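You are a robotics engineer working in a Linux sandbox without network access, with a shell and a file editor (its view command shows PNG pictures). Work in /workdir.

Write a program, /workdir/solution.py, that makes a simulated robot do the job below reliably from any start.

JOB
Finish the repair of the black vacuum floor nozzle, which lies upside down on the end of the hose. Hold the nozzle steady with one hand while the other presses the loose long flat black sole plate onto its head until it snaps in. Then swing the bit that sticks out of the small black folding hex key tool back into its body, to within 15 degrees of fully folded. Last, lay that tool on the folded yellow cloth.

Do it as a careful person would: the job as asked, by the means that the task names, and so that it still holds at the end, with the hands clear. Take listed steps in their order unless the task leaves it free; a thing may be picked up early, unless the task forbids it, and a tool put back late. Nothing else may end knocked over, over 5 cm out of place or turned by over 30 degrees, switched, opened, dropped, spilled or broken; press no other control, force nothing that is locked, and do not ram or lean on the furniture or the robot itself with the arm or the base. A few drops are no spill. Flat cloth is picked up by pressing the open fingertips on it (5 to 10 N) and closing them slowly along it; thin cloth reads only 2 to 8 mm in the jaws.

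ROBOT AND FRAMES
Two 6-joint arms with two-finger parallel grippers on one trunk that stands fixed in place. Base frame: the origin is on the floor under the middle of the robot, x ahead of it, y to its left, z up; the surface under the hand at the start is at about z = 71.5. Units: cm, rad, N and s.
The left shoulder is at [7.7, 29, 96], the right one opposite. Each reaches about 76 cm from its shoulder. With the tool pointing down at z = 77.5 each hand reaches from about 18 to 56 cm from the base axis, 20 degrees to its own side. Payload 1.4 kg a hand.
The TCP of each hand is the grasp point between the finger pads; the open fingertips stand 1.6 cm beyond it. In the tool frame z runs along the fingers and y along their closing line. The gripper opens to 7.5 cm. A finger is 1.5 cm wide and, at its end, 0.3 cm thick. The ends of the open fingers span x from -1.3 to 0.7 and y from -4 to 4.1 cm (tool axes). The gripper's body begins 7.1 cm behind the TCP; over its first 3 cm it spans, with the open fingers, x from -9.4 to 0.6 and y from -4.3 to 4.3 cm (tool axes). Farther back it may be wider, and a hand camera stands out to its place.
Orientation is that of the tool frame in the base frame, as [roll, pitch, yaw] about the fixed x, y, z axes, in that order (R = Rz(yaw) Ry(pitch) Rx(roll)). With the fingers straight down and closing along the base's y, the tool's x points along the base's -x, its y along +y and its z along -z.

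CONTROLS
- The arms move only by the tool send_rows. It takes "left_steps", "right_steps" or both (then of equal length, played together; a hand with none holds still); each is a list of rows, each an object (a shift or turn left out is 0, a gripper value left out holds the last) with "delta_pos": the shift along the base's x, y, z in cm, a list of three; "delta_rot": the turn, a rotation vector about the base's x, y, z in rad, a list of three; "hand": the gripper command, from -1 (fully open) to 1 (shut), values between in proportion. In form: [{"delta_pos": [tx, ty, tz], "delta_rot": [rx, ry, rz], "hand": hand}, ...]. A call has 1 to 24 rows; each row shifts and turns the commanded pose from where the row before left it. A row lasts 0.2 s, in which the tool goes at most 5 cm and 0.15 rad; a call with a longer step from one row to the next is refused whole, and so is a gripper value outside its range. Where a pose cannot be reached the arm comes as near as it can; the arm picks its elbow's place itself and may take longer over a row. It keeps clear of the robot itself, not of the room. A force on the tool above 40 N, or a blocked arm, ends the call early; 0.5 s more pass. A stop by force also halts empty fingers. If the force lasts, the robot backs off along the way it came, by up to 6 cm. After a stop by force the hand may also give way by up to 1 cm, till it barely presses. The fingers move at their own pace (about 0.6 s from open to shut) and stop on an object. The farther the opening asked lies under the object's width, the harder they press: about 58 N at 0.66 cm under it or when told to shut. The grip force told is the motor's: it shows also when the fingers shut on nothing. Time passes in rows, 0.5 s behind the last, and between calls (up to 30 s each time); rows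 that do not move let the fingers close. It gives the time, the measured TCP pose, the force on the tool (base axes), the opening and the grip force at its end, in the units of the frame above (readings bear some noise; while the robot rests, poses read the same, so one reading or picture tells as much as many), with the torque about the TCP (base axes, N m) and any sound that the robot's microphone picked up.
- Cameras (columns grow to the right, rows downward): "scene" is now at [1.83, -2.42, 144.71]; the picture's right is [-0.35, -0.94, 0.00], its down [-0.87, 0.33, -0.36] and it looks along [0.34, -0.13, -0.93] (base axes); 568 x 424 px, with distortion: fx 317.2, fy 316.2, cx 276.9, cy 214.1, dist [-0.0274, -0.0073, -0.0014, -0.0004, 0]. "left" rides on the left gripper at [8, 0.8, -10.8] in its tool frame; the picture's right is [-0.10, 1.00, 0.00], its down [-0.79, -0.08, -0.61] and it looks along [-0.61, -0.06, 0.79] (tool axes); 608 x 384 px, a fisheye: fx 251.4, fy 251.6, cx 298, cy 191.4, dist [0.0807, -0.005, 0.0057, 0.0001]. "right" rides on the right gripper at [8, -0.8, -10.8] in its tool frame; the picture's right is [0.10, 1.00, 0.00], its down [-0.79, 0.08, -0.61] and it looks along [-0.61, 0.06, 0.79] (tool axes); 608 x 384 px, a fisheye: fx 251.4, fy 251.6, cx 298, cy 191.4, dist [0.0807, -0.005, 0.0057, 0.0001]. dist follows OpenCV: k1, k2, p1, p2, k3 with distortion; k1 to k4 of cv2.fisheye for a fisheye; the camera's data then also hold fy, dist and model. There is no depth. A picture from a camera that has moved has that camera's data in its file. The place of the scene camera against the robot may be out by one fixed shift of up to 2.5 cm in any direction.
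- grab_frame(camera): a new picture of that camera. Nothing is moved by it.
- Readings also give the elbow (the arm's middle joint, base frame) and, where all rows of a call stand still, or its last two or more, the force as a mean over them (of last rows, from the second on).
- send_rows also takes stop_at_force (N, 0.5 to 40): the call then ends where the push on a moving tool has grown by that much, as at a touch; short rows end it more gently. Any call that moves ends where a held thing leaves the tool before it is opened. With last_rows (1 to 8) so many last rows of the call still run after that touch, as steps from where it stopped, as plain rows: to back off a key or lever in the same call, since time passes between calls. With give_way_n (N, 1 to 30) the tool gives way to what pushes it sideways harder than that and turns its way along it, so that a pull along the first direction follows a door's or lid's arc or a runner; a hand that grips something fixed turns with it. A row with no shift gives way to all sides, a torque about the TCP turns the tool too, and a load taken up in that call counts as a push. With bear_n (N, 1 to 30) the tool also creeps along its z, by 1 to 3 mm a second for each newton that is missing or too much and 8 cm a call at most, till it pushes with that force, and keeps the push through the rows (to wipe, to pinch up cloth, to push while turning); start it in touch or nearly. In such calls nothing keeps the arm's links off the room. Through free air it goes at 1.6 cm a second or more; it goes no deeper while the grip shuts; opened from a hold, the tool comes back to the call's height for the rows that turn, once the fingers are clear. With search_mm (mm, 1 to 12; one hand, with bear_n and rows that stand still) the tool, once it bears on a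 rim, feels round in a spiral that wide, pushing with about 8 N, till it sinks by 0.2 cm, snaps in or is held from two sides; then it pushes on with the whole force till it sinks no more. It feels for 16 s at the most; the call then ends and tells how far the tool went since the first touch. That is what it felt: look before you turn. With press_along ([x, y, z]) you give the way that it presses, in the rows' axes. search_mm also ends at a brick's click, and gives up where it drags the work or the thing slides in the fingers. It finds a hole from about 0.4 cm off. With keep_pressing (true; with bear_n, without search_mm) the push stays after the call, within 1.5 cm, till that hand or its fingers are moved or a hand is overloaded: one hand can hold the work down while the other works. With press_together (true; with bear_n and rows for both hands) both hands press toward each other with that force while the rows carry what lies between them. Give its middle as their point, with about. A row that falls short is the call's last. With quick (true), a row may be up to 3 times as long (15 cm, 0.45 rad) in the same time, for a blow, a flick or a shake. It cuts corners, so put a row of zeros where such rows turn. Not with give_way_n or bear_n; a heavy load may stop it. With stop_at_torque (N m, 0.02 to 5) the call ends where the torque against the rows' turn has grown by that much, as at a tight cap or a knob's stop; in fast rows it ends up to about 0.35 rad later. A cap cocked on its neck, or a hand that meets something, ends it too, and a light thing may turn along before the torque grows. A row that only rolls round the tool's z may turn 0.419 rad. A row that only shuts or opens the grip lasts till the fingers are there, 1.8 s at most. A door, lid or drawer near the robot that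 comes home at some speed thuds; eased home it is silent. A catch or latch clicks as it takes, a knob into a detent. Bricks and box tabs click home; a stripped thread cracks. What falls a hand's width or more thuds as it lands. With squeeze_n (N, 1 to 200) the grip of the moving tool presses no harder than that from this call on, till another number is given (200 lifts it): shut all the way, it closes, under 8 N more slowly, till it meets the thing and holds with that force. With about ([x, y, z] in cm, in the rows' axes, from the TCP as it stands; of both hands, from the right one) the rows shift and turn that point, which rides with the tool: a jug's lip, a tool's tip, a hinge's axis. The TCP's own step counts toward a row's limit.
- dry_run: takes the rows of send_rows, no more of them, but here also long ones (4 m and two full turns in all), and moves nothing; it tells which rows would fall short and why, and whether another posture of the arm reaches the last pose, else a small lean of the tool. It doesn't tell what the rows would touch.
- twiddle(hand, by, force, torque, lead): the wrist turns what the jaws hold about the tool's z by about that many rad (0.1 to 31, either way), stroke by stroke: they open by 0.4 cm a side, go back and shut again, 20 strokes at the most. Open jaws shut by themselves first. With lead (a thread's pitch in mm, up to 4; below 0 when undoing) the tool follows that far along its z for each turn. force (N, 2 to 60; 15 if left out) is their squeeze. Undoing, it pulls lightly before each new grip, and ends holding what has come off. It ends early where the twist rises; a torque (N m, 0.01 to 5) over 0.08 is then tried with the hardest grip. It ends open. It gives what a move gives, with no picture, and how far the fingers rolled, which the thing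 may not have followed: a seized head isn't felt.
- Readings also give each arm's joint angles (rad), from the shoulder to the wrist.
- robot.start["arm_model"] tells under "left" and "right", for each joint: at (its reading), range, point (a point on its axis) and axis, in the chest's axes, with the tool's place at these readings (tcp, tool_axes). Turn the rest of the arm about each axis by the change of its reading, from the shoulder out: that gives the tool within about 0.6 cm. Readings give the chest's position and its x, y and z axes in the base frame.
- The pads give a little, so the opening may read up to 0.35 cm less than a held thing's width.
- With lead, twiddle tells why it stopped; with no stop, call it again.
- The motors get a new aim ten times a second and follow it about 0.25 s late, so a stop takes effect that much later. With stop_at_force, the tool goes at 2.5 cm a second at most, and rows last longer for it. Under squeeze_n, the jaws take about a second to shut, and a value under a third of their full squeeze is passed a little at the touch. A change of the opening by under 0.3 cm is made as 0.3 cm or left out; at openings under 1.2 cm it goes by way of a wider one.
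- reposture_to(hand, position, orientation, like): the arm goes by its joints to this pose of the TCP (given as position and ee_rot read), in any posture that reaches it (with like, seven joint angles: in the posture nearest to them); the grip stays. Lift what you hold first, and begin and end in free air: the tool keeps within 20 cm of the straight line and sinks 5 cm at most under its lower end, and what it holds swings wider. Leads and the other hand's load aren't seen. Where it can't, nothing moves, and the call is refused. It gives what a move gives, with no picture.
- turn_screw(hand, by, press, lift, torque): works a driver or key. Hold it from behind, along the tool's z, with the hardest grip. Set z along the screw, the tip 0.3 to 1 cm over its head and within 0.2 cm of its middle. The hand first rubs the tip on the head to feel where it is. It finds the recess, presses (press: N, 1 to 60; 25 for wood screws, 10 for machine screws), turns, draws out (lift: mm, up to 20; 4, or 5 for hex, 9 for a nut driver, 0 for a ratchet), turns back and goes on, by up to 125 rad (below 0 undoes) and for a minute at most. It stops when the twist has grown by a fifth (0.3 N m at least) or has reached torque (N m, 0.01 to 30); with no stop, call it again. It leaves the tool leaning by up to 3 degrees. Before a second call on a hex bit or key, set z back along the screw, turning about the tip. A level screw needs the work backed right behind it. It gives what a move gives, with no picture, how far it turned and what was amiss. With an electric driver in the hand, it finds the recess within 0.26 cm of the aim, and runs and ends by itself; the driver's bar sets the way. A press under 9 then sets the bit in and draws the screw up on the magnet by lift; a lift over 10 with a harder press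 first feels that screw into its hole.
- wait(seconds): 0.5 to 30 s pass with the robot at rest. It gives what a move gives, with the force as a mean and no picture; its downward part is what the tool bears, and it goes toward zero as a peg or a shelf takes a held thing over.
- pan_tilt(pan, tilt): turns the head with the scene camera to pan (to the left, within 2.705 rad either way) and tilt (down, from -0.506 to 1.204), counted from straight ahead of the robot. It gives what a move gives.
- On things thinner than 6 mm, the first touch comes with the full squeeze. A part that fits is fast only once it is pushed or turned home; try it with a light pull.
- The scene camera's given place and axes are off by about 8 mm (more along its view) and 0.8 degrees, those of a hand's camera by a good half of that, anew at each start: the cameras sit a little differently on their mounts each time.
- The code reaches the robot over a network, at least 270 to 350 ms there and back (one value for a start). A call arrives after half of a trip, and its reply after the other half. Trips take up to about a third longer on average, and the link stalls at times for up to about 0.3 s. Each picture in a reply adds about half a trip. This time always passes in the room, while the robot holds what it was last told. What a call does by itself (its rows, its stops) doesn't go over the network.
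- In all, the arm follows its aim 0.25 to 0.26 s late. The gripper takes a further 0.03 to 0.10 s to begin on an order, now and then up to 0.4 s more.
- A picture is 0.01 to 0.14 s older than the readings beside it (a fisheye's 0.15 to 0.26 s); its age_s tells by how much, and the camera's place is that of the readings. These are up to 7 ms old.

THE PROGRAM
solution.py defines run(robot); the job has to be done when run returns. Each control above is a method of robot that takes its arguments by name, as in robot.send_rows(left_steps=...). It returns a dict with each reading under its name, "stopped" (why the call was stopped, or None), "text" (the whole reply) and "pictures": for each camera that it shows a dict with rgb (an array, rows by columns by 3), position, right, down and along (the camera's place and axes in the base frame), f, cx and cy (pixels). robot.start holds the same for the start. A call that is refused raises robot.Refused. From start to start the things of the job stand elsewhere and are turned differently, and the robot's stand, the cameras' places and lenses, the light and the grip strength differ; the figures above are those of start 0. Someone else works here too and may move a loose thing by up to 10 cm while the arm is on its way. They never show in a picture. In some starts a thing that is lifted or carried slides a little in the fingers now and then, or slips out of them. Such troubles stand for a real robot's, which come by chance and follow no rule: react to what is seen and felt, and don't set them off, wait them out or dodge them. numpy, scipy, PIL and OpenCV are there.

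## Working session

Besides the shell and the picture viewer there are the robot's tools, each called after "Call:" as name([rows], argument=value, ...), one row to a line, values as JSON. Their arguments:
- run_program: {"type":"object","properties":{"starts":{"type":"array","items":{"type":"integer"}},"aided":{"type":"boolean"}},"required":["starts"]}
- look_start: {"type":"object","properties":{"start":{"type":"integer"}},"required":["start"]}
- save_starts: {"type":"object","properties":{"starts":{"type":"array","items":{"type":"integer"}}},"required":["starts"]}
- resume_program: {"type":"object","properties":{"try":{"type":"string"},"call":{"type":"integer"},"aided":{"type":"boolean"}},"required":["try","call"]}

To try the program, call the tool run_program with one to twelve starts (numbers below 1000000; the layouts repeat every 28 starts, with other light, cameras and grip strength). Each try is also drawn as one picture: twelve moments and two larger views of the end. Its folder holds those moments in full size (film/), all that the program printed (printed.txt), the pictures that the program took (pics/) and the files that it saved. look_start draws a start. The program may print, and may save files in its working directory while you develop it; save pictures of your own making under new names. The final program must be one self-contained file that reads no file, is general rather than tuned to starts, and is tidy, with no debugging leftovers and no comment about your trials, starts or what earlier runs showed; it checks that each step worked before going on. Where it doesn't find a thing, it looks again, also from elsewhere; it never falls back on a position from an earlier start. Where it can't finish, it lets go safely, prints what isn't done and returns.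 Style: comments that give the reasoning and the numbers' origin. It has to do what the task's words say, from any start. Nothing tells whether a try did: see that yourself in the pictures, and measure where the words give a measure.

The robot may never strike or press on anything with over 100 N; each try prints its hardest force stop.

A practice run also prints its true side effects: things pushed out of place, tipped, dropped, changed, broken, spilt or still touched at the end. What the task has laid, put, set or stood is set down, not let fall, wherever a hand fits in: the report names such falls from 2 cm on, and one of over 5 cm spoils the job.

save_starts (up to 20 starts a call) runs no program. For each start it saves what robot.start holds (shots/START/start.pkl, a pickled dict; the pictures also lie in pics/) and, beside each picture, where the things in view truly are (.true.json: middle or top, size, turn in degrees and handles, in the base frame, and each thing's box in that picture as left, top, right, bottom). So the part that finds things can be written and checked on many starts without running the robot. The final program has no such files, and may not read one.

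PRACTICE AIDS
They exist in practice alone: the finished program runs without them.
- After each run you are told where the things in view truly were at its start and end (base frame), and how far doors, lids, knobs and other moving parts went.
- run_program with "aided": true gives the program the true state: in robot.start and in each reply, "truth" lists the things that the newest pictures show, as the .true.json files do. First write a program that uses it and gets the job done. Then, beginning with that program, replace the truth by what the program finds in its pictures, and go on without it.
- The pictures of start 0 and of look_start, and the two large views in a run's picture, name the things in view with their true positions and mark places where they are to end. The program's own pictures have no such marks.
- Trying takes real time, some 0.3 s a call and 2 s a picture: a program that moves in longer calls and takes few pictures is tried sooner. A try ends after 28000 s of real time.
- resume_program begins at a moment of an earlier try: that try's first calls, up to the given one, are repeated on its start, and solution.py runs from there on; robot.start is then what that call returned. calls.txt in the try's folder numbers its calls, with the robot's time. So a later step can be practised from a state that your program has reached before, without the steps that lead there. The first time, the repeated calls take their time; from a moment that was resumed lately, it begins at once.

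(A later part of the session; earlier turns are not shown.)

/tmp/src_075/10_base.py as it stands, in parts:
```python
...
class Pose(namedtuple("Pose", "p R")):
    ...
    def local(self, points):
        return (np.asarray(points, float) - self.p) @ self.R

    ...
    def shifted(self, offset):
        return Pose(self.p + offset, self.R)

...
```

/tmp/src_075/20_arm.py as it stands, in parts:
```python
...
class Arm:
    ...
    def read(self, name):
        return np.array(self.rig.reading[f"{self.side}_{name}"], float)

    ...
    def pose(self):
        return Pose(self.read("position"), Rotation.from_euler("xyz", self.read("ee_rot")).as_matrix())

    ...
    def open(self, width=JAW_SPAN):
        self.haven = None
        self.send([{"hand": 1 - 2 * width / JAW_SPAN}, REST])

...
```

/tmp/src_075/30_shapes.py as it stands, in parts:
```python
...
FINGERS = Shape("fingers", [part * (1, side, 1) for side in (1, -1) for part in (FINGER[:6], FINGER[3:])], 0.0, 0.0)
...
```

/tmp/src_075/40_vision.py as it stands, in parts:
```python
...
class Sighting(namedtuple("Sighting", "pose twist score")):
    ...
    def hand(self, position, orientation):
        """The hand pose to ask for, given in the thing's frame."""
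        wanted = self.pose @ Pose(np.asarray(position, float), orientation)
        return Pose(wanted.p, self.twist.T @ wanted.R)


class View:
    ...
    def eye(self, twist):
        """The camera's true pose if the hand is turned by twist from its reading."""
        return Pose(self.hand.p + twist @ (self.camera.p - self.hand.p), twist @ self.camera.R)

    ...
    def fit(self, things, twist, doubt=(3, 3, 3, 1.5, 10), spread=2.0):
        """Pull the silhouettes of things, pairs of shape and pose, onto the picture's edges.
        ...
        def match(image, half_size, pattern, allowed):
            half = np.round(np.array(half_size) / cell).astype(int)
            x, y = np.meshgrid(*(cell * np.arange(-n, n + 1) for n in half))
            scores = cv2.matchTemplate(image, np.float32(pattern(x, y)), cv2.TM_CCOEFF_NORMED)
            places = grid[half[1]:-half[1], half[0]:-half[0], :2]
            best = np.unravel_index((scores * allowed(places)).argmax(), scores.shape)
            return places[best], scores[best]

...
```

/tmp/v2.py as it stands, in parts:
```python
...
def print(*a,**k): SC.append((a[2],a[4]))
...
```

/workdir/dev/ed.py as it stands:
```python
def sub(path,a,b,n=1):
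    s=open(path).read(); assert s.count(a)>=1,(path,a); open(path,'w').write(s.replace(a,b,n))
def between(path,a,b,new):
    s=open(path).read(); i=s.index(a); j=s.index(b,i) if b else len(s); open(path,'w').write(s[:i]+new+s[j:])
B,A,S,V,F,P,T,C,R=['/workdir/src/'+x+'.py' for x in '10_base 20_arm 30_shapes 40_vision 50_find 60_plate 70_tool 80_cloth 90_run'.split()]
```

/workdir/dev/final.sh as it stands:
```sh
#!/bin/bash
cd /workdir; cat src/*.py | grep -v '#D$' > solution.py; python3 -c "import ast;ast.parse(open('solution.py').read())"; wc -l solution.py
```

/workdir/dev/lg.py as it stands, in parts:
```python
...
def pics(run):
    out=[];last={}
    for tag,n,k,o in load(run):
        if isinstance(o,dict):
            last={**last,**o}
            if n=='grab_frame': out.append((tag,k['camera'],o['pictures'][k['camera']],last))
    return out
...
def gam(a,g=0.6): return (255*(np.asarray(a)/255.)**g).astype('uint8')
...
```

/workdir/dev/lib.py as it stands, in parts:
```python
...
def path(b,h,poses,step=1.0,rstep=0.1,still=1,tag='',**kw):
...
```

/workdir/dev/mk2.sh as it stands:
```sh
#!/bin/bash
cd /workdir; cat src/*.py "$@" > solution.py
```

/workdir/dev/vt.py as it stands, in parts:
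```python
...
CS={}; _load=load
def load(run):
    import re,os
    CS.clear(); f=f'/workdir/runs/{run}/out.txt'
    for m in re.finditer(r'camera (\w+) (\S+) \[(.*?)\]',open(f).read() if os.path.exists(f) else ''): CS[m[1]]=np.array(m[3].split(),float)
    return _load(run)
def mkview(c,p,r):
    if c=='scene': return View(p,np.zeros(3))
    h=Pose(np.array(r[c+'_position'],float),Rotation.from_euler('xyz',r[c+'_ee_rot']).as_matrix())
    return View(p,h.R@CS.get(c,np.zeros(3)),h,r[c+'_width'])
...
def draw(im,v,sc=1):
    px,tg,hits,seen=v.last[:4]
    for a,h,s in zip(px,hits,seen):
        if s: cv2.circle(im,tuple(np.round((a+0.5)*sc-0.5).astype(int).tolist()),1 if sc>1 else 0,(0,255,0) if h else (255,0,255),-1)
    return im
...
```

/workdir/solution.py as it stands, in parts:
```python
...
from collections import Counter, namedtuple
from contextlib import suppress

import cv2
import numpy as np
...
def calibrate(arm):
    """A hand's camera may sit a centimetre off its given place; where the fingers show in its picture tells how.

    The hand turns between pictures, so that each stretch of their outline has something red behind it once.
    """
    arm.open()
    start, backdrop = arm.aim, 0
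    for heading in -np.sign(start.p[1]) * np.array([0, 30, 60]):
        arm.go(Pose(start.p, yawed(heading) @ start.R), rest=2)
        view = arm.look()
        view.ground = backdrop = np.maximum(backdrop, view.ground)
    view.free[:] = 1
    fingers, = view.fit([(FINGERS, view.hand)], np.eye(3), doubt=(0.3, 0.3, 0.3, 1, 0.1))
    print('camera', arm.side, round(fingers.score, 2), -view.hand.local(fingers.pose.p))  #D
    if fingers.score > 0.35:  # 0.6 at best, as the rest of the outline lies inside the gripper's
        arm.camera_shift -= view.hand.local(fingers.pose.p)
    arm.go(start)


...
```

Call:
run_program(starts=[71043,71046], aided=true)

```text
start 71043: the program ran to its end; ended at 1114 s after 619 calls; force stops 0; side effects: none; picture: runs/079_start71043/film.png
truly, at the start (base frame, cm): vacuum floor nozzle middle [45.2, 2.1, 73.5], turned 105.0 degrees; nozzle head middle [53.7, 6.5, 72.8], turned to 0.0 degrees (shut -14.0, open 14.0); fold-out cross-head bit middle [58.9, -9.7, 72.5], turned to 178.0 degrees (shut 0.0, open 180.0); folding hex key tool middle [54.7, -12.9, 72.6], turned -51.0 degrees; folded cleaning cloth middle [39.6, -24.0, 72.5], turned -135.0 degrees; vacuum hose handle middle [30.8, -9.4, 73.4], turned 105.0 degrees; five millimetre hex key middle [52.9, -14.0, 72.7], turned to 0.0 degrees (shut 0.0, open 180.0); six millimetre hex key middle [53.4, -14.7, 72.7], turned to 0.0 degrees (shut 0.0, open 180.0); plastic chip middle [15.2, -22.7, 71.6], turned -165.0 degrees; far nozzle wheel middle [51.4, -0.5, 74.4], turned to 0.0 degrees (shut 0.0, open 360.0); steel parts dish middle [44.2, -40.7, 72.3], turned -131.0 degrees; near nozzle wheel middle [46.4, 6.9, 74.4], turned to 0.0 degrees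 (shut 0.0, open 360.0); black hand vacuum plug middle [71.1, -28.6, 73.4], turned 110.0 degrees
truly, at the end (base frame, cm): vacuum floor nozzle middle [45.5, 2.9, 73.5], turned 101.0 degrees; nozzle head middle [54.3, 6.7, 72.8], turned to -0.0 degrees (shut -14.0, open 14.0); fold-out cross-head bit middle [58.9, -9.7, 72.5], turned to 178.0 degrees (shut 0.0, open 180.0); folding hex key tool middle [54.7, -12.9, 72.6], turned -51.0 degrees; folded cleaning cloth middle [39.6, -24.0, 72.5], turned -135.0 degrees; steel parts dish middle [44.2, -40.7, 72.3], turned -131.0 degrees; vacuum hose handle middle [30.7, -8.2, 73.4], turned 105.0 degrees; six millimetre hex key middle [53.4, -14.7, 72.7], turned to 0.0 degrees (shut 0.0, open 180.0); five millimetre hex key middle [52.9, -14.0, 72.7], turned to 0.0 degrees (shut 0.0, open 180.0)
truly, parts that move: nozzle head turns from -14 (shut) to 14 (open) degrees: 0 at the start, 0 to 0.3 on the way, -0 at the end; fold-out cross-head bit turns from 0 (shut) to 180 (open) degrees: 178 at the start, 178 to 178 on the way, 178 at the end; five millimetre hex key turns from 0 (shut) to 180 (open) degrees: 0 at the start, 0 to 0 on the way, 0 at the end; six millimetre hex key turns from 0 (shut) to 180 (open) degrees: 0 at the start, 0 to 0 on the way, 0 at the end; far nozzle wheel turns from 0 (shut) to 360 (open) degrees: 0 at the start, 0 to 0 on the way, 0 at the end; near nozzle wheel turns from 0 (shut) to 360 (open) degrees: 0 at the start, 0 to 0 on the way, 0 at the end; hand vacuum switch turns from -11 (shut) to 11 (open) degrees: -11 at the start, -11 to -11 on the way, -11 at the end; four millimetre hex key turns from 0 (shut) to 180 (open) degrees: 0 at the start, 0 to 0 on the way, 0 at the end
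snapping the sole plate in: the left hand is held 1.1 cm off its goal
snapping the sole plate in: the left hand is held 1.0 cm off its goal
snapping the sole plate in: the left hand is held 1.0 cm off its goal
snapping the sole plate in: the left hand is held 1.2 cm off its goal
snapping the sole plate in: the left hand is held 1.1 cm off its goal
snapping the sole plate in: the left hand is held 1.2 cm off its goal
snapping the sole plate in: the left hand is held 1.1 cm off its goal
snapping the sole plate in: the left hand is held 1.0 cm off its goal
snapping the sole plate in: the left hand is held 1.0 cm off its goal
snapping the sole plate in: the left hand is held 1.2 cm off its goal
Not done: snapping the sole plate in, folding the bit, laying the tool on the cloth.

start 71046: the program ran to its end; ended at 494 s after 321 calls; force stops 0; side effects: none; picture: runs/079_start71046/film.png
truly, at the start (base frame, cm): vacuum floor nozzle middle [45.2, 2.1, 73.5], turned 105.0 degrees; nozzle head middle [53.7, 6.5, 72.8], turned to 0.0 degrees (shut -14.0, open 14.0); fold-out cross-head bit middle [59.4, -19.1, 72.5], turned to 178.0 degrees (shut 0.0, open 180.0); folding hex key tool middle [58.9, -13.8, 72.6], turned -172.0 degrees; folded cleaning cloth middle [39.6, -24.0, 72.5], turned -135.0 degrees; vacuum hose handle middle [30.8, -9.4, 73.4], turned 105.0 degrees; near nozzle wheel middle [46.4, 6.9, 74.4], turned to 0.0 degrees (shut 0.0, open 360.0); steel parts dish middle [44.2, -40.7, 72.3], turned -131.0 degrees; far nozzle wheel middle [51.4, -0.5, 74.4], turned to 0.0 degrees (shut 0.0, open 360.0); nozzle sole plate middle [63.0, 14.9, 72.0], turned -135.0 degrees
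truly, at the end (base frame, cm): vacuum floor nozzle middle [45.3, 2.2, 73.5], turned 106.0 degrees; nozzle head middle [53.7, 6.7, 72.8], turned to -0.0 degrees (shut -14.0, open 14.0); folding hex key tool middle [39.4, -24.4, 74.6], turned -78.0 degrees; folded cleaning cloth middle [39.8, -24.5, 72.5], turned -135.0 degrees; six millimetre hex key middle [37.5, -25.4, 74.7], turned to 0.2 degrees (shut 0.0, open 180.0); five millimetre hex key middle [37.3, -24.5, 74.7], turned to 0.2 degrees (shut 0.0, open 180.0); steel parts dish middle [44.2, -40.7, 72.3], turned -131.0 degrees; four millimetre hex key middle [37.2, -23.9, 74.7], turned to 0.2 degrees (shut 0.0, open 180.0); vacuum hose handle middle [30.9, -9.4, 73.4], turned 105.0 degrees; near nozzle wheel middle [46.4, 7.1, 74.4], turned to 0.0 degrees (shut 0.0, open 360.0)
truly, parts that move: nozzle head turns from -14 (shut) to 14 (open) degrees: 0 at the start, 0 to 0 on the way, -0 at the end; fold-out cross-head bit turns from 0 (shut) to 180 (open) degrees: 178 at the start, 12.7 to 180 on the way, 12.8 at the end; near nozzle wheel turns from 0 (shut) to 360 (open) degrees: 0 at the start, 0 to 0 on the way, 0 at the end; far nozzle wheel turns from 0 (shut) to 360 (open) degrees: 0 at the start, 0 to 0 on the way, 0 at the end; six millimetre hex key turns from 0 (shut) to 180 (open) degrees: 0 at the start, 0 to 0.2 on the way, 0.2 at the end; five millimetre hex key turns from 0 (shut) to 180 (open) degrees: 0 at the start, 0 to 0.2 on the way, 0.2 at the end; four millimetre hex key turns from 0 (shut) to 180 (open) degrees: 0 at the start, 0 to 0.2 on the way, 0.2 at the end; two millimetre hex key turns from 0 (shut) to 180 (open) degrees: 0 at the start, 0 to 0.2 on the way, 0.2 at the end
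folding the bit: the bit still sticks out
Done: the sole plate is snapped in, and the folded tool lies on the cloth.
```

```bash
cd /workdir; head -90 runs/079_start71043/out.txt | cut -c1-170; echo ======; sed -n '/fold\|tool/,$p' runs/079_start71046/out.txt | grep -v TRUE | cut -c1-170 | head -80
```

```text
camera left 0.27 [ 0.17 -0.53  0.55]
camera right 0.63 [ 0.68 -0.01 -0.74]
22 scene nozzle 0.87 [54.22  6.85 73.74] -55.9 tw [ 0. -0. -0.] err [ 0.    0.62 -0.36] 0.1
24 scene sole plate 0.94 [63.68 15.4  71.12] 124.5 tw [-0.  0. -0.] 
29 neck nozzle 0.62 [53.78  7.88 74.05] -53.4 tw [-2.  -2.1 -0. ] err [-1.1   0.83 -0.05] 2.6
37 over sole plate 0.76 [64.92 14.05 69.37] -56.5 tw [ 3.2 -4.3  0.1] err [ 1.78  1.12 -2.13] -0.5
37 over nozzle 0.78 [55.05  5.75 71.97] -57.3 tw [ 3.3 -4.2  0.1] err [ 1.38  0.7  -2.13] -1.4
grip [-6.   0.   1.6] [  0. -38.   0.]
40 bare nozzle 0.69 [55.35  5.08 72.28] -56.6 tw [ 1.6 -4.9  0.1] err [ 2.1   0.58 -1.82] -0.6
40 bare sole plate 0.66 [64.68 13.73 69.68] -55.9 tw [ 1.5 -4.9  0.1] err [ 1.91  0.74 -1.82] 0.1
42 pre sole plate 0.76 [64.78 13.43 69.62] -56.1 tw [ 1.4 -4.   0.1] err [ 2.22  0.65 -1.88] -0.1
touch [-5.69  0.15  2.61] [-6.   0.   1.6] [ 1.9 -0.1  9.9]
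55 held sole plate 0.62 [65.51 12.26 73.06] -57.3 tw [ 1.7 -7.5  0.6] err [ 4.23  0.66 -1.64] -1.3
held [-7.62 -0.7   2.49] [  0.85 -41.42   2.08]
71 top nozzle 0.58 [55.09  6.14 72.4 ] -57.0 tw [ 1.6 -5.5  0.1] err [ 1.08  0.95 -1.7 ] -1.0
71 top TRUE plate in head [-1.61  0.12 -0.2 ] -0.0
   marks [-1.55  1.2 ] 0.86 [-13.2  -0.4] 0.81
   offset [-1.45 -0.05] 0.9
   reseat
   band [-4.   -0.45  2.1 ] [  0. -12.   0.]
snapping the sole plate in: the left hand is held 1.1 cm off its goal
96 scene nozzle 0.75 [53.89  7.9  73.92] -56.2 tw [ 0. -0.  0.] err [-1.12  0.84 -0.18] 0.3
117 neck nozzle 0.49 [53.84  8.56 73.93] -53.5 tw [-0.4  0.  -0. ] err [-1.69  1.17 -0.17] 2.9
129 top nozzle 0.57 [54.9  6.6 72.5] -58.1 tw [ 0.2 -4.7 -0. ] err [ 0.67  0.87 -1.6 ] -0.9
129 top TRUE plate in head [-1.61  0.08 -0.2 ] 0.3
   marks [-1.55  1.2 ] 0.87 [-13.05  -0.4 ] 0.8
   offset [-1.3  -0.05] 0.9
   reseat
   band [-4.   -0.45  2.1 ] [  0. -12.   0.]
snapping the sole plate in: the left hand is held 1.0 cm off its goal
154 scene nozzle 0.74 [53.78  8.8  74.05] -57.2 tw [ 0. -0.  0.] err [-1.78  1.12 -0.05] 0.1
175 neck nozzle 0.48 [54.03  8.35 74.2 ] -54.7 tw [-0.8 -2.  -0. ] err [-1.27  1.09  0.1 ] 2.5
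187 top nozzle 0.51 [54.88  6.73 72.49] -59.1 tw [ 0.4 -4.1 -0.1] err [ 0.4   0.9  -1.61] -0.6
187 top TRUE plate in head [-1.47  0.08 -0.2 ] 0.5
   marks [-1.25  1.15] 0.86 [-12.7   -0.35] 0.84
   offset [-0.95 -0.1 ] 0.4
   reseat
   band [-4.   -0.45  2.1 ] [  0. -12.   0.]
snapping the sole plate in: the left hand is held 1.0 cm off its goal
212 scene nozzle 0.72 [54.11  8.24 74.29] -58.3 tw [ 0. -0. -0.] err [-1.34  0.95  0.19] 0.2
233 neck nozzle 0.49 [54.14  8.17 74.24] -55.8 tw [-1.1 -2.3 -0. ] err [-1.27  0.94  0.14] 2.7
245 top nozzle 0.63 [55.04  6.2  72.35] -59.4 tw [ 0.5 -5.1 -0. ] err [ 0.97  0.62 -1.75] -0.8
245 top TRUE plate in head [-1.3  -0.02 -0.2 ] 0.5
   marks [-1.2   1.25] 0.87 [-12.85  -0.35] 0.82
   offset [-1.1 -0. ] 0.9
   reseat
   band [-4.   -0.45  2.1 ] [  0. -12.   0.]
snapping the sole plate in: the left hand is held 1.2 cm off its goal
270 scene nozzle 0.72 [54.04  8.24 74.34] -58.2 tw [ 0. -0. -0.] err [-1.29  0.84  0.24] 0.3
291 neck nozzle 0.48 [54.11  8.5  74.  ] -55.9 tw [-0.8 -1.1 -0. ] err [-1.48  1.04 -0.1 ] 2.7
303 top nozzle 0.56 [55.11  6.43 72.38] -60.0 tw [ 0.6 -4.9 -0. ] err [ 0.98  0.72 -1.72] -0.7
303 top TRUE plate in head [-1.12  0.08 -0.2 ] 0.3
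   marks [-1.1   1.25] 0.86 [-12.8   -0.35] 0.82
   offset [-1.05 -0.  ] 0.9
   reseat
   band [-4.   -0.45  2.1 ] [  0. -12.   0.]
snapping the sole plate in: the left hand is held 1.1 cm off its goal
329 scene nozzle 0.77 [53.93  8.71 74.31] -58.8 tw [ 0. -0. -0.] err [-1.64  0.77  0.21] 0.6
350 neck nozzle 0.58 [54.27  8.37 74.39] -56.6 tw [-1.2 -2.2 -0. ] err [-1.18  0.89  0.29] 2.8
363 top nozzle 0.61 [55.22  6.3  72.32] -60.6 tw [ 0.5 -4.9 -0. ] err [ 0.99  0.72 -1.78] -0.7
363 top TRUE plate in head [-1.2   0.12 -0.2 ] 0.8
   marks [-1.15  1.25] 0.85 [-12.8   -0.35] 0.82
   offset [-1.05 -0.  ] 0.9
   reseat
   band [-4.   -0.45  2.1 ] [  0. -12.   0.]
snapping the sole plate in: the left hand is held 1.2 cm off its goal
388 scene nozzle 0.74 [54.41  8.28 74.32] -59.4 tw [-0. -0. -0.] err [-1.12  1.02  0.22] 0.5
409 neck nozzle 0.57 [54.28  8.18 74.35] -57.1 tw [-1.5 -2.1 -0. ] err [-1.1   0.85  0.25] 2.7
421 top nozzle 0.60 [55.23  6.29 72.41] -60.5 tw [ 0.3 -5.1 -0. ] err [ 1.01  0.71 -1.69] -1.2
421 top TRUE plate in head [-1.2   0.13 -0.2 ] 0.3
   marks [-1.15  1.25] 0.86 [-12.85  -0.35] 0.82
   offset [-1.1 -0. ] 0.9
   reseat
   band [-4.   -0.45  2.1 ] [  0. -12.   0.]
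snapping the sole plate in: the left hand is held 1.1 cm off its goal
446 scene nozzle 0.74 [54.42  8.19 74.19] -59.3 tw [ 0. -0. -0.] err [-1.08  0.9   0.09] 0.1
467 neck nozzle 0.58 [54.37  8.19 74.32] -57.1 tw [-1.5 -2.1 -0. ] err [-1.11  0.85  0.22] 2.2
479 top nozzle 0.58 [55.3   6.26 72.4 ] -60.9 tw [ 0.6 -5.  -0. ] err [ 1.02  0.68 -1.7 ] -0.8
479 top TRUE plate in head [-1.17 -0.02 -0.2 ] 1.1
   marks [-1.1   1.25] 0.86 [-12.8   -0.35] 0.83
   offset [-1.05 -0.  ] 0.9
   reseat
   band [-4.   -0.45  2.1 ] [  0. -20.   0.]
snapping the sole plate in: the left hand is held 1.0 cm off its goal
504 scene nozzle 0.72 [54.41  8.13 74.32] -59.8 tw [-0. -0. -0.] err [-1.14  0.89  0.22] 0.3
525 neck nozzle 0.58 [54.42  8.2  74.38] -57.5 tw [-1.3 -2.1 -0. ] err [-1.19  0.94  0.28] 2.6
537 top nozzle 0.58 [55.33  6.3  72.36] -61.0 tw [ 0.5 -5.  -0. ] err [ 0.91  0.78 -1.74] -0.9
537 top TRUE plate in head [-1.2   0.11 -0.2 ] 1.1
   marks [-1.1   1.25] 0.86 [-12.75  -0.35] 0.83
   offset [-1. -0.] 0.9
======
104 scene hex key tool 0.88 [ 58.77 -12.84  72.21] 99.5 tw [-0.  0.  0.] err [-0.96  0.01 -0.39] 1.5
110 tool hex key tool 0.87 [ 59.23 -13.47  72.71] 98.3 tw [ 1.4  2.4 -0. ] err [-0.28  0.38  0.11] 0.3
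   bit [-0.07  0.86] (np.True_, np.False_) False
   drag [-2.72 -2.94  0.  ] 3.6
113 near hex key tool 0.84 [ 59.3  -13.71  72.75] -81.6 tw [-1.6 -2.7 -0. ] err [-0.03  0.41  0.15] 0.4
   bridge [-0.26 -0.16  0.08] [-9.2 -2.6  9.1]
125 tool hex key tool 0.87 [ 58.64 -14.48  72.81] 98.9 tw [ 1.  3. -0.] err [0.04 0.44 0.21] 1.9
   bit [-0.08  0.89] (np.True_, np.True_) False
   drag [-1.91 -3.51  0.  ] 3.6
128 near hex key tool 0.79 [ 58.52 -14.14  72.75] -81.4 tw [-1.  -2.6 -0. ] err [-0.31  0.36  0.15] 1.6
   bridge [-0.21 -0.18  0.13] [-8.  -1.6  6.1]
145 tool hex key tool 0.87 [ 57.65 -16.23  72.7 ] 100.0 tw [ 1.2  3.6 -0. ] err [0.2  0.53 0.1 ] 3.0
   bit [-0.    0.91] (np.True_, np.True_) False
   drag [-2.   -3.46  0.  ] 3.6
148 near hex key tool 0.83 [ 57.37 -15.75  72.75] -81.1 tw [-1.2 -2.6  0.1] err [-0.32  0.31  0.15] 1.9
   bridge [-0.3  -0.03  0.04] [-2.5 -0.2  8.1]
160 tool hex key tool 0.89 [ 57.3  -16.18  72.9 ] -82.3 tw [-0.8 -1.9  0.1] err [-0.07  0.41  0.3 ] 0.7
   bit [ 0.85 -0.  ] (np.True_, np.True_) False
   drag [-2.   -3.47  0.  ] 3.6
163 near hex key tool 0.86 [ 57.22 -15.92  72.73] -81.6 tw [-1.  -2.3  0. ] err [-0.34  0.36  0.13] 1.4
   bridge [-0.24 -0.16  0.06] [-4.8 -2.1  8.2]
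174 tool hex key tool 0.88 [ 57.   -17.22  72.8 ] 98.4 tw [0.8 2.6 0. ] err [0.08 0.49 0.2 ] 1.4
   bit [-0.04  0.81] (np.True_, np.True_) False
   drag [-2.06 -3.43  0.  ] 3.6
177 near hex key tool 0.81 [ 56.76 -16.9   72.73] -81.4 tw [-1.  -2.5  0. ] err [-0.26  0.3   0.13] 1.6
   bridge [-0.29 -0.1   0.05] [-5.9 -0.5  7.6]
189 tool hex key tool 0.88 [ 56.55 -18.    72.78] 98.0 tw [0.8 2.4 0. ] err [0.05 0.44 0.18] 1.0
   bit [-0.03  0.83] (np.True_, np.True_) False
   spot [46.55 -9.   72.78] -71 -98 [ 5.69 15.25  3.94 45.66] 0
196 near hex key tool 0.75 [ 56.35 -17.78  72.93] -81.9 tw [-0.5 -0.8  0. ] err [-0.19  0.27  0.33] 1.1
   felt [ 0.   -0.45 -0.01] [-8.  -1.4  5.8]
   hold 0.72 0.12
   hold 0.69 0.14
219 tool hex key tool 0.84 [46.39 -8.84 72.69] 109.2 tw [0.6 2.4 0. ] err [-0.51  0.57  0.09] 1.2
   bit [-0.09  0.82] (np.True_, np.True_) False
   spot [46.39 -8.84 72.69] -70 -98 [ 5.7  15.38  3.96 45.6 ] 0
230 near hex key tool 0.70 [45.85 -8.79 72.68] -70.9 tw [-1.  -3.6  0. ] err [-0.72  0.08  0.08] 1.1
   felt [-0.16  0.11  0.07] [1.2 1.6 2.2]
   hold 0.9 0.12
   hold 0.91 0.13
   tip [-0.01 -0.01  0.4 ] [-6.6 -0.2  8.7] [-0.79 -0.71 -3.05]
folding the bit: the bit still sticks out
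260 scene hex key tool 0.95 [46.53 -8.4  72.17] -70.5 tw [ 0. -0. -0.] err [-1.03  0.39 -0.43] 0.5
266 tool hex key tool 0.87 [46.87 -8.59 72.52] 110.9 tw [0.3 0.8 0. ] err [-0.74  0.65 -0.08] 1.9
   bit [-0.04  0.01] (np.True_, np.True_) False
269 near hex key tool 0.79 [46.76 -8.95 72.46] -69.9 tw [-0.5 -0.8  0.1] err [-0.44  0.42 -0.14] 1.1
   bridge [-0.29 -0.22  0.07] [-1.4 -0.4 14.1]
280 scene cloth 0.95 [ 39.  -22.5  73.5] 50.0 tw [0. 0. 0.] err [-0.64 -1.48  0.  ] 5.0
282 scene hex key tool 0.95 [46.52 -8.41 72.18] -70.5 tw [ 0. -0. -0.] err [-1.03  0.38 -0.42] 0.5
288 tool hex key tool 0.87 [46.69 -8.53 72.72] 109.6 tw [ 0.6 -0.1  0.1] err [-0.86  0.49  0.12] 0.6
   bit [-0.04  0.02] (np.True_, np.True_) False
291 near hex key tool 0.69 [46.29 -8.42 72.81] -69.9 tw [-1.1 -0.4  0. ] err [-1.08  0.16  0.21] 1.1
   felt [ 0.05 -0.17  0.01] [0.2 1.  5.8]
   hold 0.7 0.16
   hold 0.37 0.13
309 cloth cloth 0.56 [ 39.  -24.   73.5] 40.0 tw [0.  1.1 0. ] err [ 0.42 -0.42  0.  ] -5.0
319 tool hex key tool 0.80 [ 39.44 -23.98  75.6 ] -166.8 tw [-0.3  0.4  0. ] err [0.13 0.4  1.  ] 1.2
   bit [0.02 0.02] (np.True_, np.True_) False
Done: the sole plate is snapped in, and the folded tool lies on the cloth.
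```

```bash
cd /workdir; cat dev/lg.py | head -40; cat > dev/cal1.py <<'E'
exec(open('/workdir/dev/vt.py').read())
run=sys.argv[1]; side=sys.argv[2]
L=load(run); CS.clear()
P=[(t,c,p,r) for t,c,p,r in pics(run) if c==side and 'calibrate' in t]
back=0; ims=[]
for t,c,p,r in P:
    v=mkview(c,p,r); v.ground=back=np.maximum(back,v.ground); ims.append(gam(v.lens['rgb'],0.7))
v.free[:]=1
f,=v.fit([(FINGERS,v.hand)],np.eye(3),doubt=(0.3,0.3,0.3,1,0.1))
print(f.score,-v.hand.local(f.pose.p))
g=np.dstack([np.clip(back,0,1)*255]*3).astype('uint8'); ims.append(draw(g.copy(),v))
cv2.imwrite('/workdir/view/a.png',np.vstack([np.hstack(ims[:2]),np.hstack(ims[2:4])])[...,::-1])
E
python3 dev/cal1.py 079_start71043 left; grep -h "^camera" runs/*/out.txt | awk '{print $2,$3}' | sort | uniq -c | sort -k3 -n | head -30
```

```text
import pickle,sys,numpy as np,cv2,glob
np.set_printoptions(precision=2, suppress=True, linewidth=200)
def load(run): return pickle.load(open(f'/workdir/runs/{run}/log.pkl','rb'))
def pics(run):
    out=[];last={}
    for tag,n,k,o in load(run):
        if isinstance(o,dict):
            last={**last,**o}
            if n=='grab_frame': out.append((tag,k['camera'],o['pictures'][k['camera']],last))
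    return out
def tru(r,name):
    t=r.get('truth'); t=t['things'] if isinstance(t,dict) else t
    for x in t or []:
        if x['name']==name: return x
def gam(a,g=0.6): return (255*(np.asarray(a)/255.)**g).astype('uint8')
def sheet(ims,cols,path='/workdir/view/a.png',sc=1):
    h=max(i.shape[0] for _,i in ims);w=max(i.shape[1] for _,i in ims)
    M=np.zeros((h*((len(ims)+cols-1)//cols),w*cols,3),'uint8')
    for k,(t,i) in enumerate(ims):
        i=np.ascontiguousarray(i if i.ndim==3 else np.dstack([i]*3)).astype('uint8'); cv2.putText(i,str(t),(3,14),0,0.5,(0,255,0),1)
        M[k//cols*h:k//cols*h+i.shape[0],k%cols*w:k%cols*w+i.shape[1]]=i
    if sc!=1: M=cv2.resize(M,None,fx=sc,fy=sc,interpolation=cv2.INTER_AREA if sc<1 else cv2.INTER_CUBIC)
    cv2.imwrite(path,M[...,::-1])
if __name__=='__main__':
    P=pics(sys.argv[1]); sel=sys.argv[3:] 
    sheet([(f'{i} {t}',gam(p['rgb'])) for i,(t,c,p,r) in enumerate(P) if not sel or t in sel or str(i) in sel],int(sys.argv[2]))
0.2727272727272727 [ 0.17 -0.53  0.55]
      1 left 0.27
      1 left 0.51
      1 right 0.53
      1 right 0.54
      1 left 0.55
      2 right 0.55
      1 right 0.56
      2 left 0.56
      1 right 0.57
      5 left 0.57
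      4 right 0.58
      5 left 0.58
     18 right 0.59
     21 left 0.59
     38 right 0.6
     40 left 0.6
     27 left 0.61
     34 right 0.61
      7 left 0.62
     16 right 0.62
      2 left 0.63
      2 right 0.63
```

View /workdir/view/a.png

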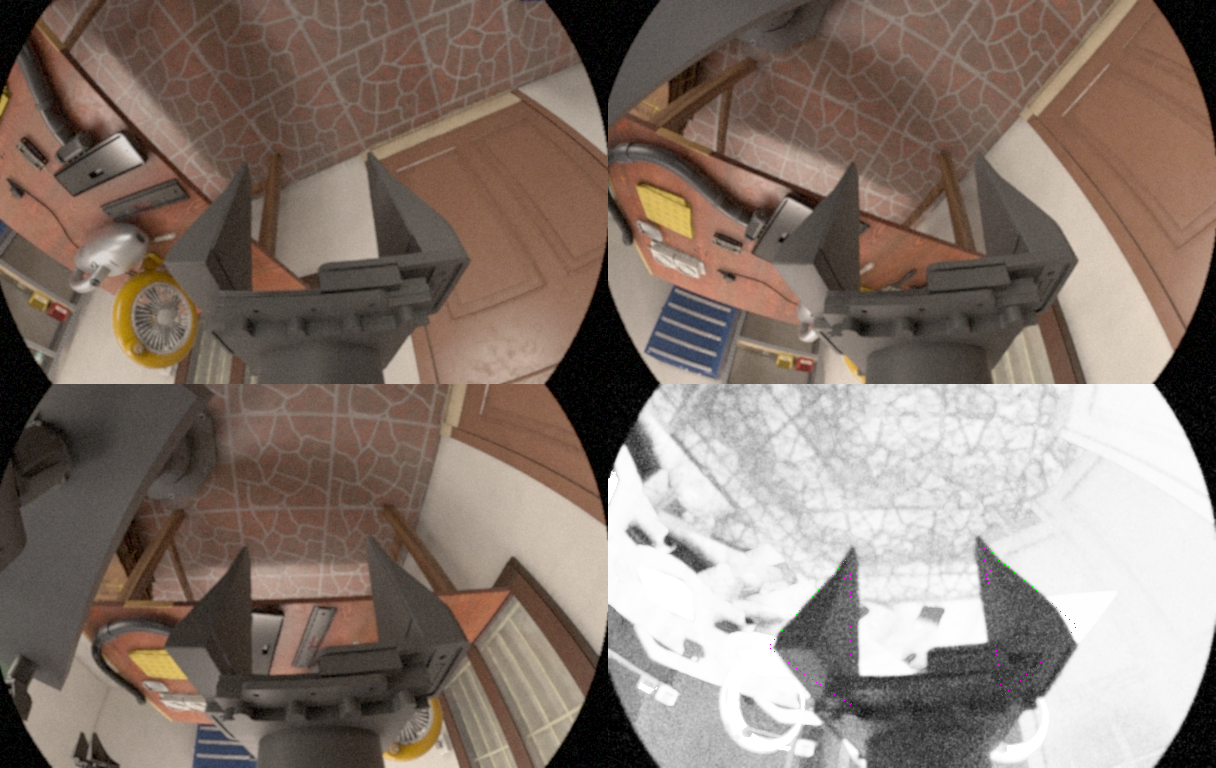

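```bash
cd /workdir; cat > dev/cal2.py <<'E'
exec(open('/workdir/dev/vt.py').read())
import itertools,time,os
from multiprocessing import Pool
def one(run):
    out=[]
    try: PP=pics(run)
    except Exception as e: return out
    CS.clear()
    for side in ('left','right'):
        P=[(t,c,p,r) for t,c,p,r in PP if c==side and 'calibrate' in t]
        if len(P)!=3: continue
        back=0
        for t,c,p,r in P:
            v=mkview(c,p,r); v.ground=back=np.maximum(back,v.ground)
        v.free[:]=1
        def fit(off):
            f,=v.fit([(FINGERS,v.hand.shifted(v.hand.R@off))],np.eye(3),doubt=(0.3,0.3,0.3,1,0.1)); return f.score,-v.hand.local(f.pose.p)
        a=fit(np.zeros(3)); t0=time.process_time()
        al=[fit(np.array(o)) for o in itertools.product((-0.7,0.7),repeat=3)]; dt=time.process_time()-t0
        b=max(al+[a],key=lambda x:x[0])
        out.append((run,side,a[0],a[1],b[0],b[1],sum(x[0]>0.5 for x in al),dt))
    return out
runs={}
for d in sorted(glob.glob('/workdir/runs/*/log.pkl')):
    r=d.split('/')[-2]
    if os.path.exists(f'/workdir/runs/{r}/out.txt') and 'camera left' in open(f'/workdir/runs/{r}/out.txt').read(): runs[r.split('_')[1]]=r
with Pool(6) as p: res=sum(p.map(one,list(runs.values())),[])
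print(len(res))
for r in sorted(res,key=lambda r:r[6])[:16]: print(r[0],r[1],'%.2f'%r[2],r[3],'%.2f'%r[4],r[5],r[6],'%.2f s'%r[7])
D=np.array([r[5]-r[3] for r in res]); print('diff',np.sort(np.abs(D).max(1))[-8:]); S=np.array([r[5] for r in res]); print('sd',S.std(0),'mean',S.mean(0),'max',np.abs(S).max(0))
E
nproc; OMP_NUM_THREADS=1 timeout 560 python3 dev/cal2.py
```

```text
2
120
079_start71043 left 0.27 [ 0.17 -0.53  0.55] 0.56 [ 0.82 -0.51 -1.3 ] 2 0.25 s
035_start6 right 0.61 [ 1.18 -0.62 -0.94] 0.62 [ 1.18 -0.62 -0.97] 3 0.24 s
036_start1018 right 0.61 [-0.07  0.74  0.6 ] 0.61 [-0.08  0.74  0.62] 4 0.23 s
063_start3 left 0.61 [ 0.74  0.35 -0.49] 0.61 [ 0.75  0.35 -0.5 ] 4 0.26 s
035_start12 left 0.60 [ 0.25  0.14 -0.52] 0.60 [ 0.25  0.14 -0.49] 5 0.26 s
036_start1015 right 0.59 [-0.37  0.06 -0.66] 0.60 [-0.36  0.06 -0.69] 5 0.27 s
040_start18 left 0.59 [ 0.36  0.39 -0.26] 0.60 [ 0.37  0.39 -0.29] 5 0.25 s
045_start3002 right 0.60 [ 0.18 -0.18 -0.62] 0.61 [ 0.19 -0.18 -0.65] 5 0.25 s
062_start4003 right 0.61 [ 0.03 -0.5  -0.13] 0.61 [ 0.03 -0.49 -0.17] 5 0.26 s
058_start4017 left 0.56 [-0.58 -0.71  0.46] 0.57 [-0.57 -0.71  0.43] 5 0.24 s
058_start4022 left 0.59 [ 0.62  0.13 -0.69] 0.60 [ 0.6   0.12 -0.62] 5 0.24 s
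065_start5001 left 0.61 [-0.32  0.67  0.36] 0.61 [-0.32  0.67  0.39] 5 0.26 s
060_start5016 right 0.60 [ 0.22 -0.2  -0.42] 0.60 [ 0.22 -0.2  -0.44] 5 0.24 s
064_start6008 right 0.59 [ 0.09 -0.04 -0.51] 0.60 [ 0.09 -0.04 -0.54] 5 0.25 s
072_start71015 left 0.59 [ 0.28  0.01 -0.55] 0.59 [ 0.29  0.02 -0.59] 5 0.23 s
075_start71017 right 0.61 [-0.16 -0.12 -0.53] 0.61 [-0.16 -0.12 -0.56] 5 0.25 s
diff [0.04 0.04 0.05 0.05 0.06 0.08 0.13 1.85]
sd [0.39 0.3  0.42] mean [0.06 0.02 0.09] max [1.18 0.8  1.3 ]
```

```bash
cd /workdir; cat > dev/cal3.py <<'E'
exec(open('/workdir/dev/vt.py').read())
import itertools,time,os
from multiprocessing import Pool
def one(run):
    out=[]; PP=pics(run); CS.clear(); rng=np.random.default_rng(sum(map(ord,run)))
    for side in ('left','right'):
        P=[(t,c,p,r) for t,c,p,r in PP if c==side and 'calibrate' in t]
        if len(P)!=3: continue
        back=0
        for t,c,p,r in P:
            v=mkview(c,p,r); v.ground=back=np.maximum(back,v.ground)
        v.free[:]=1
        def fit(off):
            f,=v.fit([(FINGERS,v.hand.shifted(v.hand.R@off))],np.eye(3),doubt=(0.3,0.3,0.3,1,0.1)); return f.score,-v.hand.local(f.pose.p)
        grid=[np.array(o,float) for o in itertools.product((0,-1,1),repeat=3)]
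        b=max(map(fit,grid),key=lambda x:x[0])
        e=rng.normal(size=3); e*=2.0/np.linalg.norm(e)      # a camera 2 cm off
        al=[fit(-b[1]+e+o) for o in grid]; c=max(al,key=lambda x:x[0])
        out.append((run,side,b[0],b[1],al[0][0],c[0],np.abs(c[1]-b[1]).max(),sum(x[0]>0.5 for x in al)))
    return out
runs={}
for d in sorted(glob.glob('/workdir/runs/*/log.pkl')):
    r=d.split('/')[-2]
    if os.path.exists(f'/workdir/runs/{r}/out.txt') and 'camera left' in open(f'/workdir/runs/{r}/out.txt').read(): runs[r.split('_')[1]]=r
with Pool(2) as p: res=sum(p.map(one,list(runs.values())),[])
print(len(res),'single start ok',sum(r[4]>0.5 for r in res),'grid ok',sum(r[5]>0.5 for r in res),'worst err',np.sort([r[6] for r in res])[-5:],'fewest',sorted(r[7] for r in res)[:8])
print([r for r in res if '71043' in r[0]])
E
OMP_NUM_THREADS=1 timeout 560 python3 dev/cal3.py
python3 - <<'E'
import glob,re,numpy as np
rows=[]
for f in sorted(glob.glob('/workdir/runs/0[5-7]*/out.txt')):
    L=open(f).read().splitlines()
    for i,l in enumerate(L):
        m=re.match(r'\s+drag \[(.*?)\]',l)
        if not m: continue
        sh=np.array(m[1].split(),float)
        def pos(r):
            for x in r:
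                q=re.match(r'\d+ (tool|near) hex key tool \S+ \[(.*?)\]',x)
                if q and q[1]=='tool': return np.array(q[2].split(),float)
        a,b=pos(L[:i][::-1]),pos(L[i:])
        if a is not None and b is not None: rows.append((round(np.linalg.norm(sh)),(b-a)[:2]@sh[:2]/np.linalg.norm(sh)))
for n in sorted({r[0] for r in rows}): print(n,np.round(sorted(r[1] for r in rows if r[0]==n),1))
E
```

```text
120 single start ok 53 grid ok 120 worst err [0.17 0.21 0.21 0.21 0.22] fewest [np.int64(2), np.int64(3), np.int64(3), np.int64(3), np.int64(3), np.int64(3), np.int64(4), np.int64(4)]
[('079_start71043', 'left', np.float64(0.5706214689265536), array([ 0.8 , -0.52, -1.23]), np.float64(0.5423728813559322), np.float64(0.5706214689265536), np.float64(0.0559201664087392), np.int64(16)), ('079_start71043', 'right', np.float64(0.6271186440677966), array([ 0.68, -0.01, -0.74]), np.float64(0.2840909090909091), np.float64(0.6271186440677966), np.float64(0.022435141808948678), np.int64(3))]
4 [-10.6  -0.1  -0.1  -0.    0.    0.    0.    0.    0.    0.    0.1   0.4
   0.5   0.6   0.7   0.7   0.7   0.8   0.8   0.9   0.9   0.9   1.    1.1
   1.1   1.1   1.1   1.1   1.2   1.2   1.2   1.2   1.2   1.2   1.2   1.3
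   1.3   1.4   1.4   1.4   1.5   1.5   1.6   1.6   1.7   1.7   1.7   1.7
   1.7   1.8   1.8   1.8   1.9   1.9   1.9   2.    2.    2.    2.    2.
   2.    2.1   2.1   2.2   2.2   2.2   2.3   2.3   2.3   2.4   2.4   2.4
   2.5   2.5   2.7   2.9   3.1   3.2   4.4]
6 [3.2 3.7 3.9 4.4]
8 [4.3 5.  5.6 5.9 6.5]
10 [7.3 7.5]
12 [9.9]
```

```bash
cd /workdir; python3 - <<'E'
exec(open('dev/ed.py').read())
sub(B,'''from contextlib import suppress
''','''from contextlib import suppress
from itertools import product
''')
sub(F,'''A hand's camera may sit a centimetre off its given place; where''','''A hand's camera may sit 1 or 2 cm off its given place; where''')
sub(F,'''    fingers, = view.fit([(FINGERS, view.hand)], np.eye(3), doubt=(0.3, 0.3, 0.3, 1, 0.1))
''','''    guesses = [view.hand.shifted(view.hand.R @ off) for off in product((0, -1, 1), repeat=3)]  # a fit pulls in 1 cm
    fingers = max((view.fit([(FINGERS, guess)], np.eye(3), doubt=(0.3, 0.3, 0.3, 1, 0.1))[0] for guess in guesses),
                  key=lambda one: one.score)
''')
E
dev/final.sh; awk 'length>120' solution.py; sed -n '/^def calibrate/,/^def survey/p' solution.py; dev/mk2.sh dev/spy.py; python3 -c "import solution"
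```

```text
1435 solution.py
def calibrate(arm):
    """A hand's camera may sit 1 or 2 cm off its given place; where the fingers show in its picture tells how.

    The hand turns between pictures, so that each stretch of their outline has something red behind it once.
    """
    arm.open()
    start, backdrop = arm.aim, 0
    for heading in -np.sign(start.p[1]) * np.array([0, 30, 60]):
        arm.go(Pose(start.p, yawed(heading) @ start.R), rest=2)
        view = arm.look()
        view.ground = backdrop = np.maximum(backdrop, view.ground)
    view.free[:] = 1
    guesses = [view.hand.shifted(view.hand.R @ off) for off in product((0, -1, 1), repeat=3)]  # a fit pulls in 1 cm
    fingers = max((view.fit([(FINGERS, guess)], np.eye(3), doubt=(0.3, 0.3, 0.3, 1, 0.1))[0] for guess in guesses),
                  key=lambda one: one.score)
    if fingers.score > 0.35:  # 0.6 at best, as the rest of the outline lies inside the gripper's
        arm.camera_shift -= view.hand.local(fingers.pose.p)
    arm.go(start)


def survey(hand, shape, region=WORKPLACE):
```

Call:
run_program(starts=[71043], aided=true)

```text
start 71043: the program ran to its end; ended at 324 s after 194 calls; force stops 0; side effects: none; picture: runs/080_start71043/film.png
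truly, at the start (base frame, cm): vacuum floor nozzle middle [45.2, 2.1, 73.5], turned 105.0 degrees; nozzle head middle [53.7, 6.5, 72.8], turned to 0.0 degrees (shut -14.0, open 14.0); fold-out cross-head bit middle [58.9, -9.7, 72.5], turned to 178.0 degrees (shut 0.0, open 180.0); folding hex key tool middle [54.7, -12.9, 72.6], turned -51.0 degrees; folded cleaning cloth middle [39.6, -24.0, 72.5], turned -135.0 degrees; vacuum hose handle middle [30.8, -9.4, 73.4], turned 105.0 degrees; five millimetre hex key middle [52.9, -14.0, 72.7], turned to 0.0 degrees (shut 0.0, open 180.0); six millimetre hex key middle [53.4, -14.7, 72.7], turned to 0.0 degrees (shut 0.0, open 180.0); plastic chip middle [15.2, -22.7, 71.6], turned -165.0 degrees; far nozzle wheel middle [51.4, -0.5, 74.4], turned to 0.0 degrees (shut 0.0, open 360.0); steel parts dish middle [44.2, -40.7, 72.3], turned -131.0 degrees; near nozzle wheel middle [46.4, 6.9, 74.4], turned to 0.0 degrees (shut 0.0, open 360.0); black hand vacuum plug middle [71.1, -28.6, 73.4], turned 110.0 degrees
truly, at the end (base frame, cm): vacuum floor nozzle middle [45.3, 2.2, 73.5], turned 104.0 degrees; nozzle head middle [53.8, 6.5, 72.8], turned to -0.0 degrees (shut -14.0, open 14.0); fold-out cross-head bit middle [37.4, -23.8, 74.3], turned to 12.0 degrees (shut 0.0, open 180.0); folding hex key tool middle [38.8, -23.7, 74.6], turned 100.0 degrees; folded cleaning cloth middle [39.6, -23.9, 72.5], turned -135.0 degrees; two millimetre hex key middle [36.8, -25.0, 74.7], turned to 0.1 degrees (shut 0.0, open 180.0); steel parts dish middle [44.2, -40.7, 72.3], turned -131.0 degrees; three millimetre hex key middle [36.5, -23.2, 74.7], turned to 0.1 degrees (shut 0.0, open 180.0); five millimetre hex key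 middle [40.9, -23.7, 74.7], turned to 0.1 degrees (shut 0.0, open 180.0); six millimetre hex key middle [40.7, -22.8, 74.7], turned to 0.1 degrees (shut 0.0, open 180.0); vacuum hose handle middle [30.8, -9.3, 73.4], turned 105.0 degrees
truly, parts that move: nozzle head turns from -14 (shut) to 14 (open) degrees: 0 at the start, 0 to 0.3 on the way, -0 at the end; fold-out cross-head bit turns from 0 (shut) to 180 (open) degrees: 178 at the start, 11.8 to 180 on the way, 12 at the end; five millimetre hex key turns from 0 (shut) to 180 (open) degrees: 0 at the start, 0 to 0.1 on the way, 0.1 at the end; six millimetre hex key turns from 0 (shut) to 180 (open) degrees: 0 at the start, 0 to 0.1 on the way, 0.1 at the end; far nozzle wheel turns from 0 (shut) to 360 (open) degrees: 0 at the start, 0 to 0 on the way, 0 at the end; near nozzle wheel turns from 0 (shut) to 360 (open) degrees: 0 at the start, 0 to 0 on the way, 0 at the end; hand vacuum switch turns from -11 (shut) to 11 (open) degrees: -11 at the start, -11 to -11 on the way, -11 at the end; four millimetre hex key turns from 0 (shut) to 180 (open) degrees: 0 at the start, 0 to 0.1 on the way, 0.1 at the end
Done: the sole plate is snapped in, and the folded tool lies on the cloth.
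```

```bash
cd /workdir; rm -rf /tmp/src_080; cp -r src /tmp/src_080; dev/final.sh; awk 'length>120' solution.py; python3 -c "import solution"; grep -c "#D\|truth\|pickle" solution.py; md5sum solution.py; cp solution.py /tmp/final_081.py
```

```text
1435 solution.py
0
361c844b76bfe58ae8f92d048e28e743  solution.py
```

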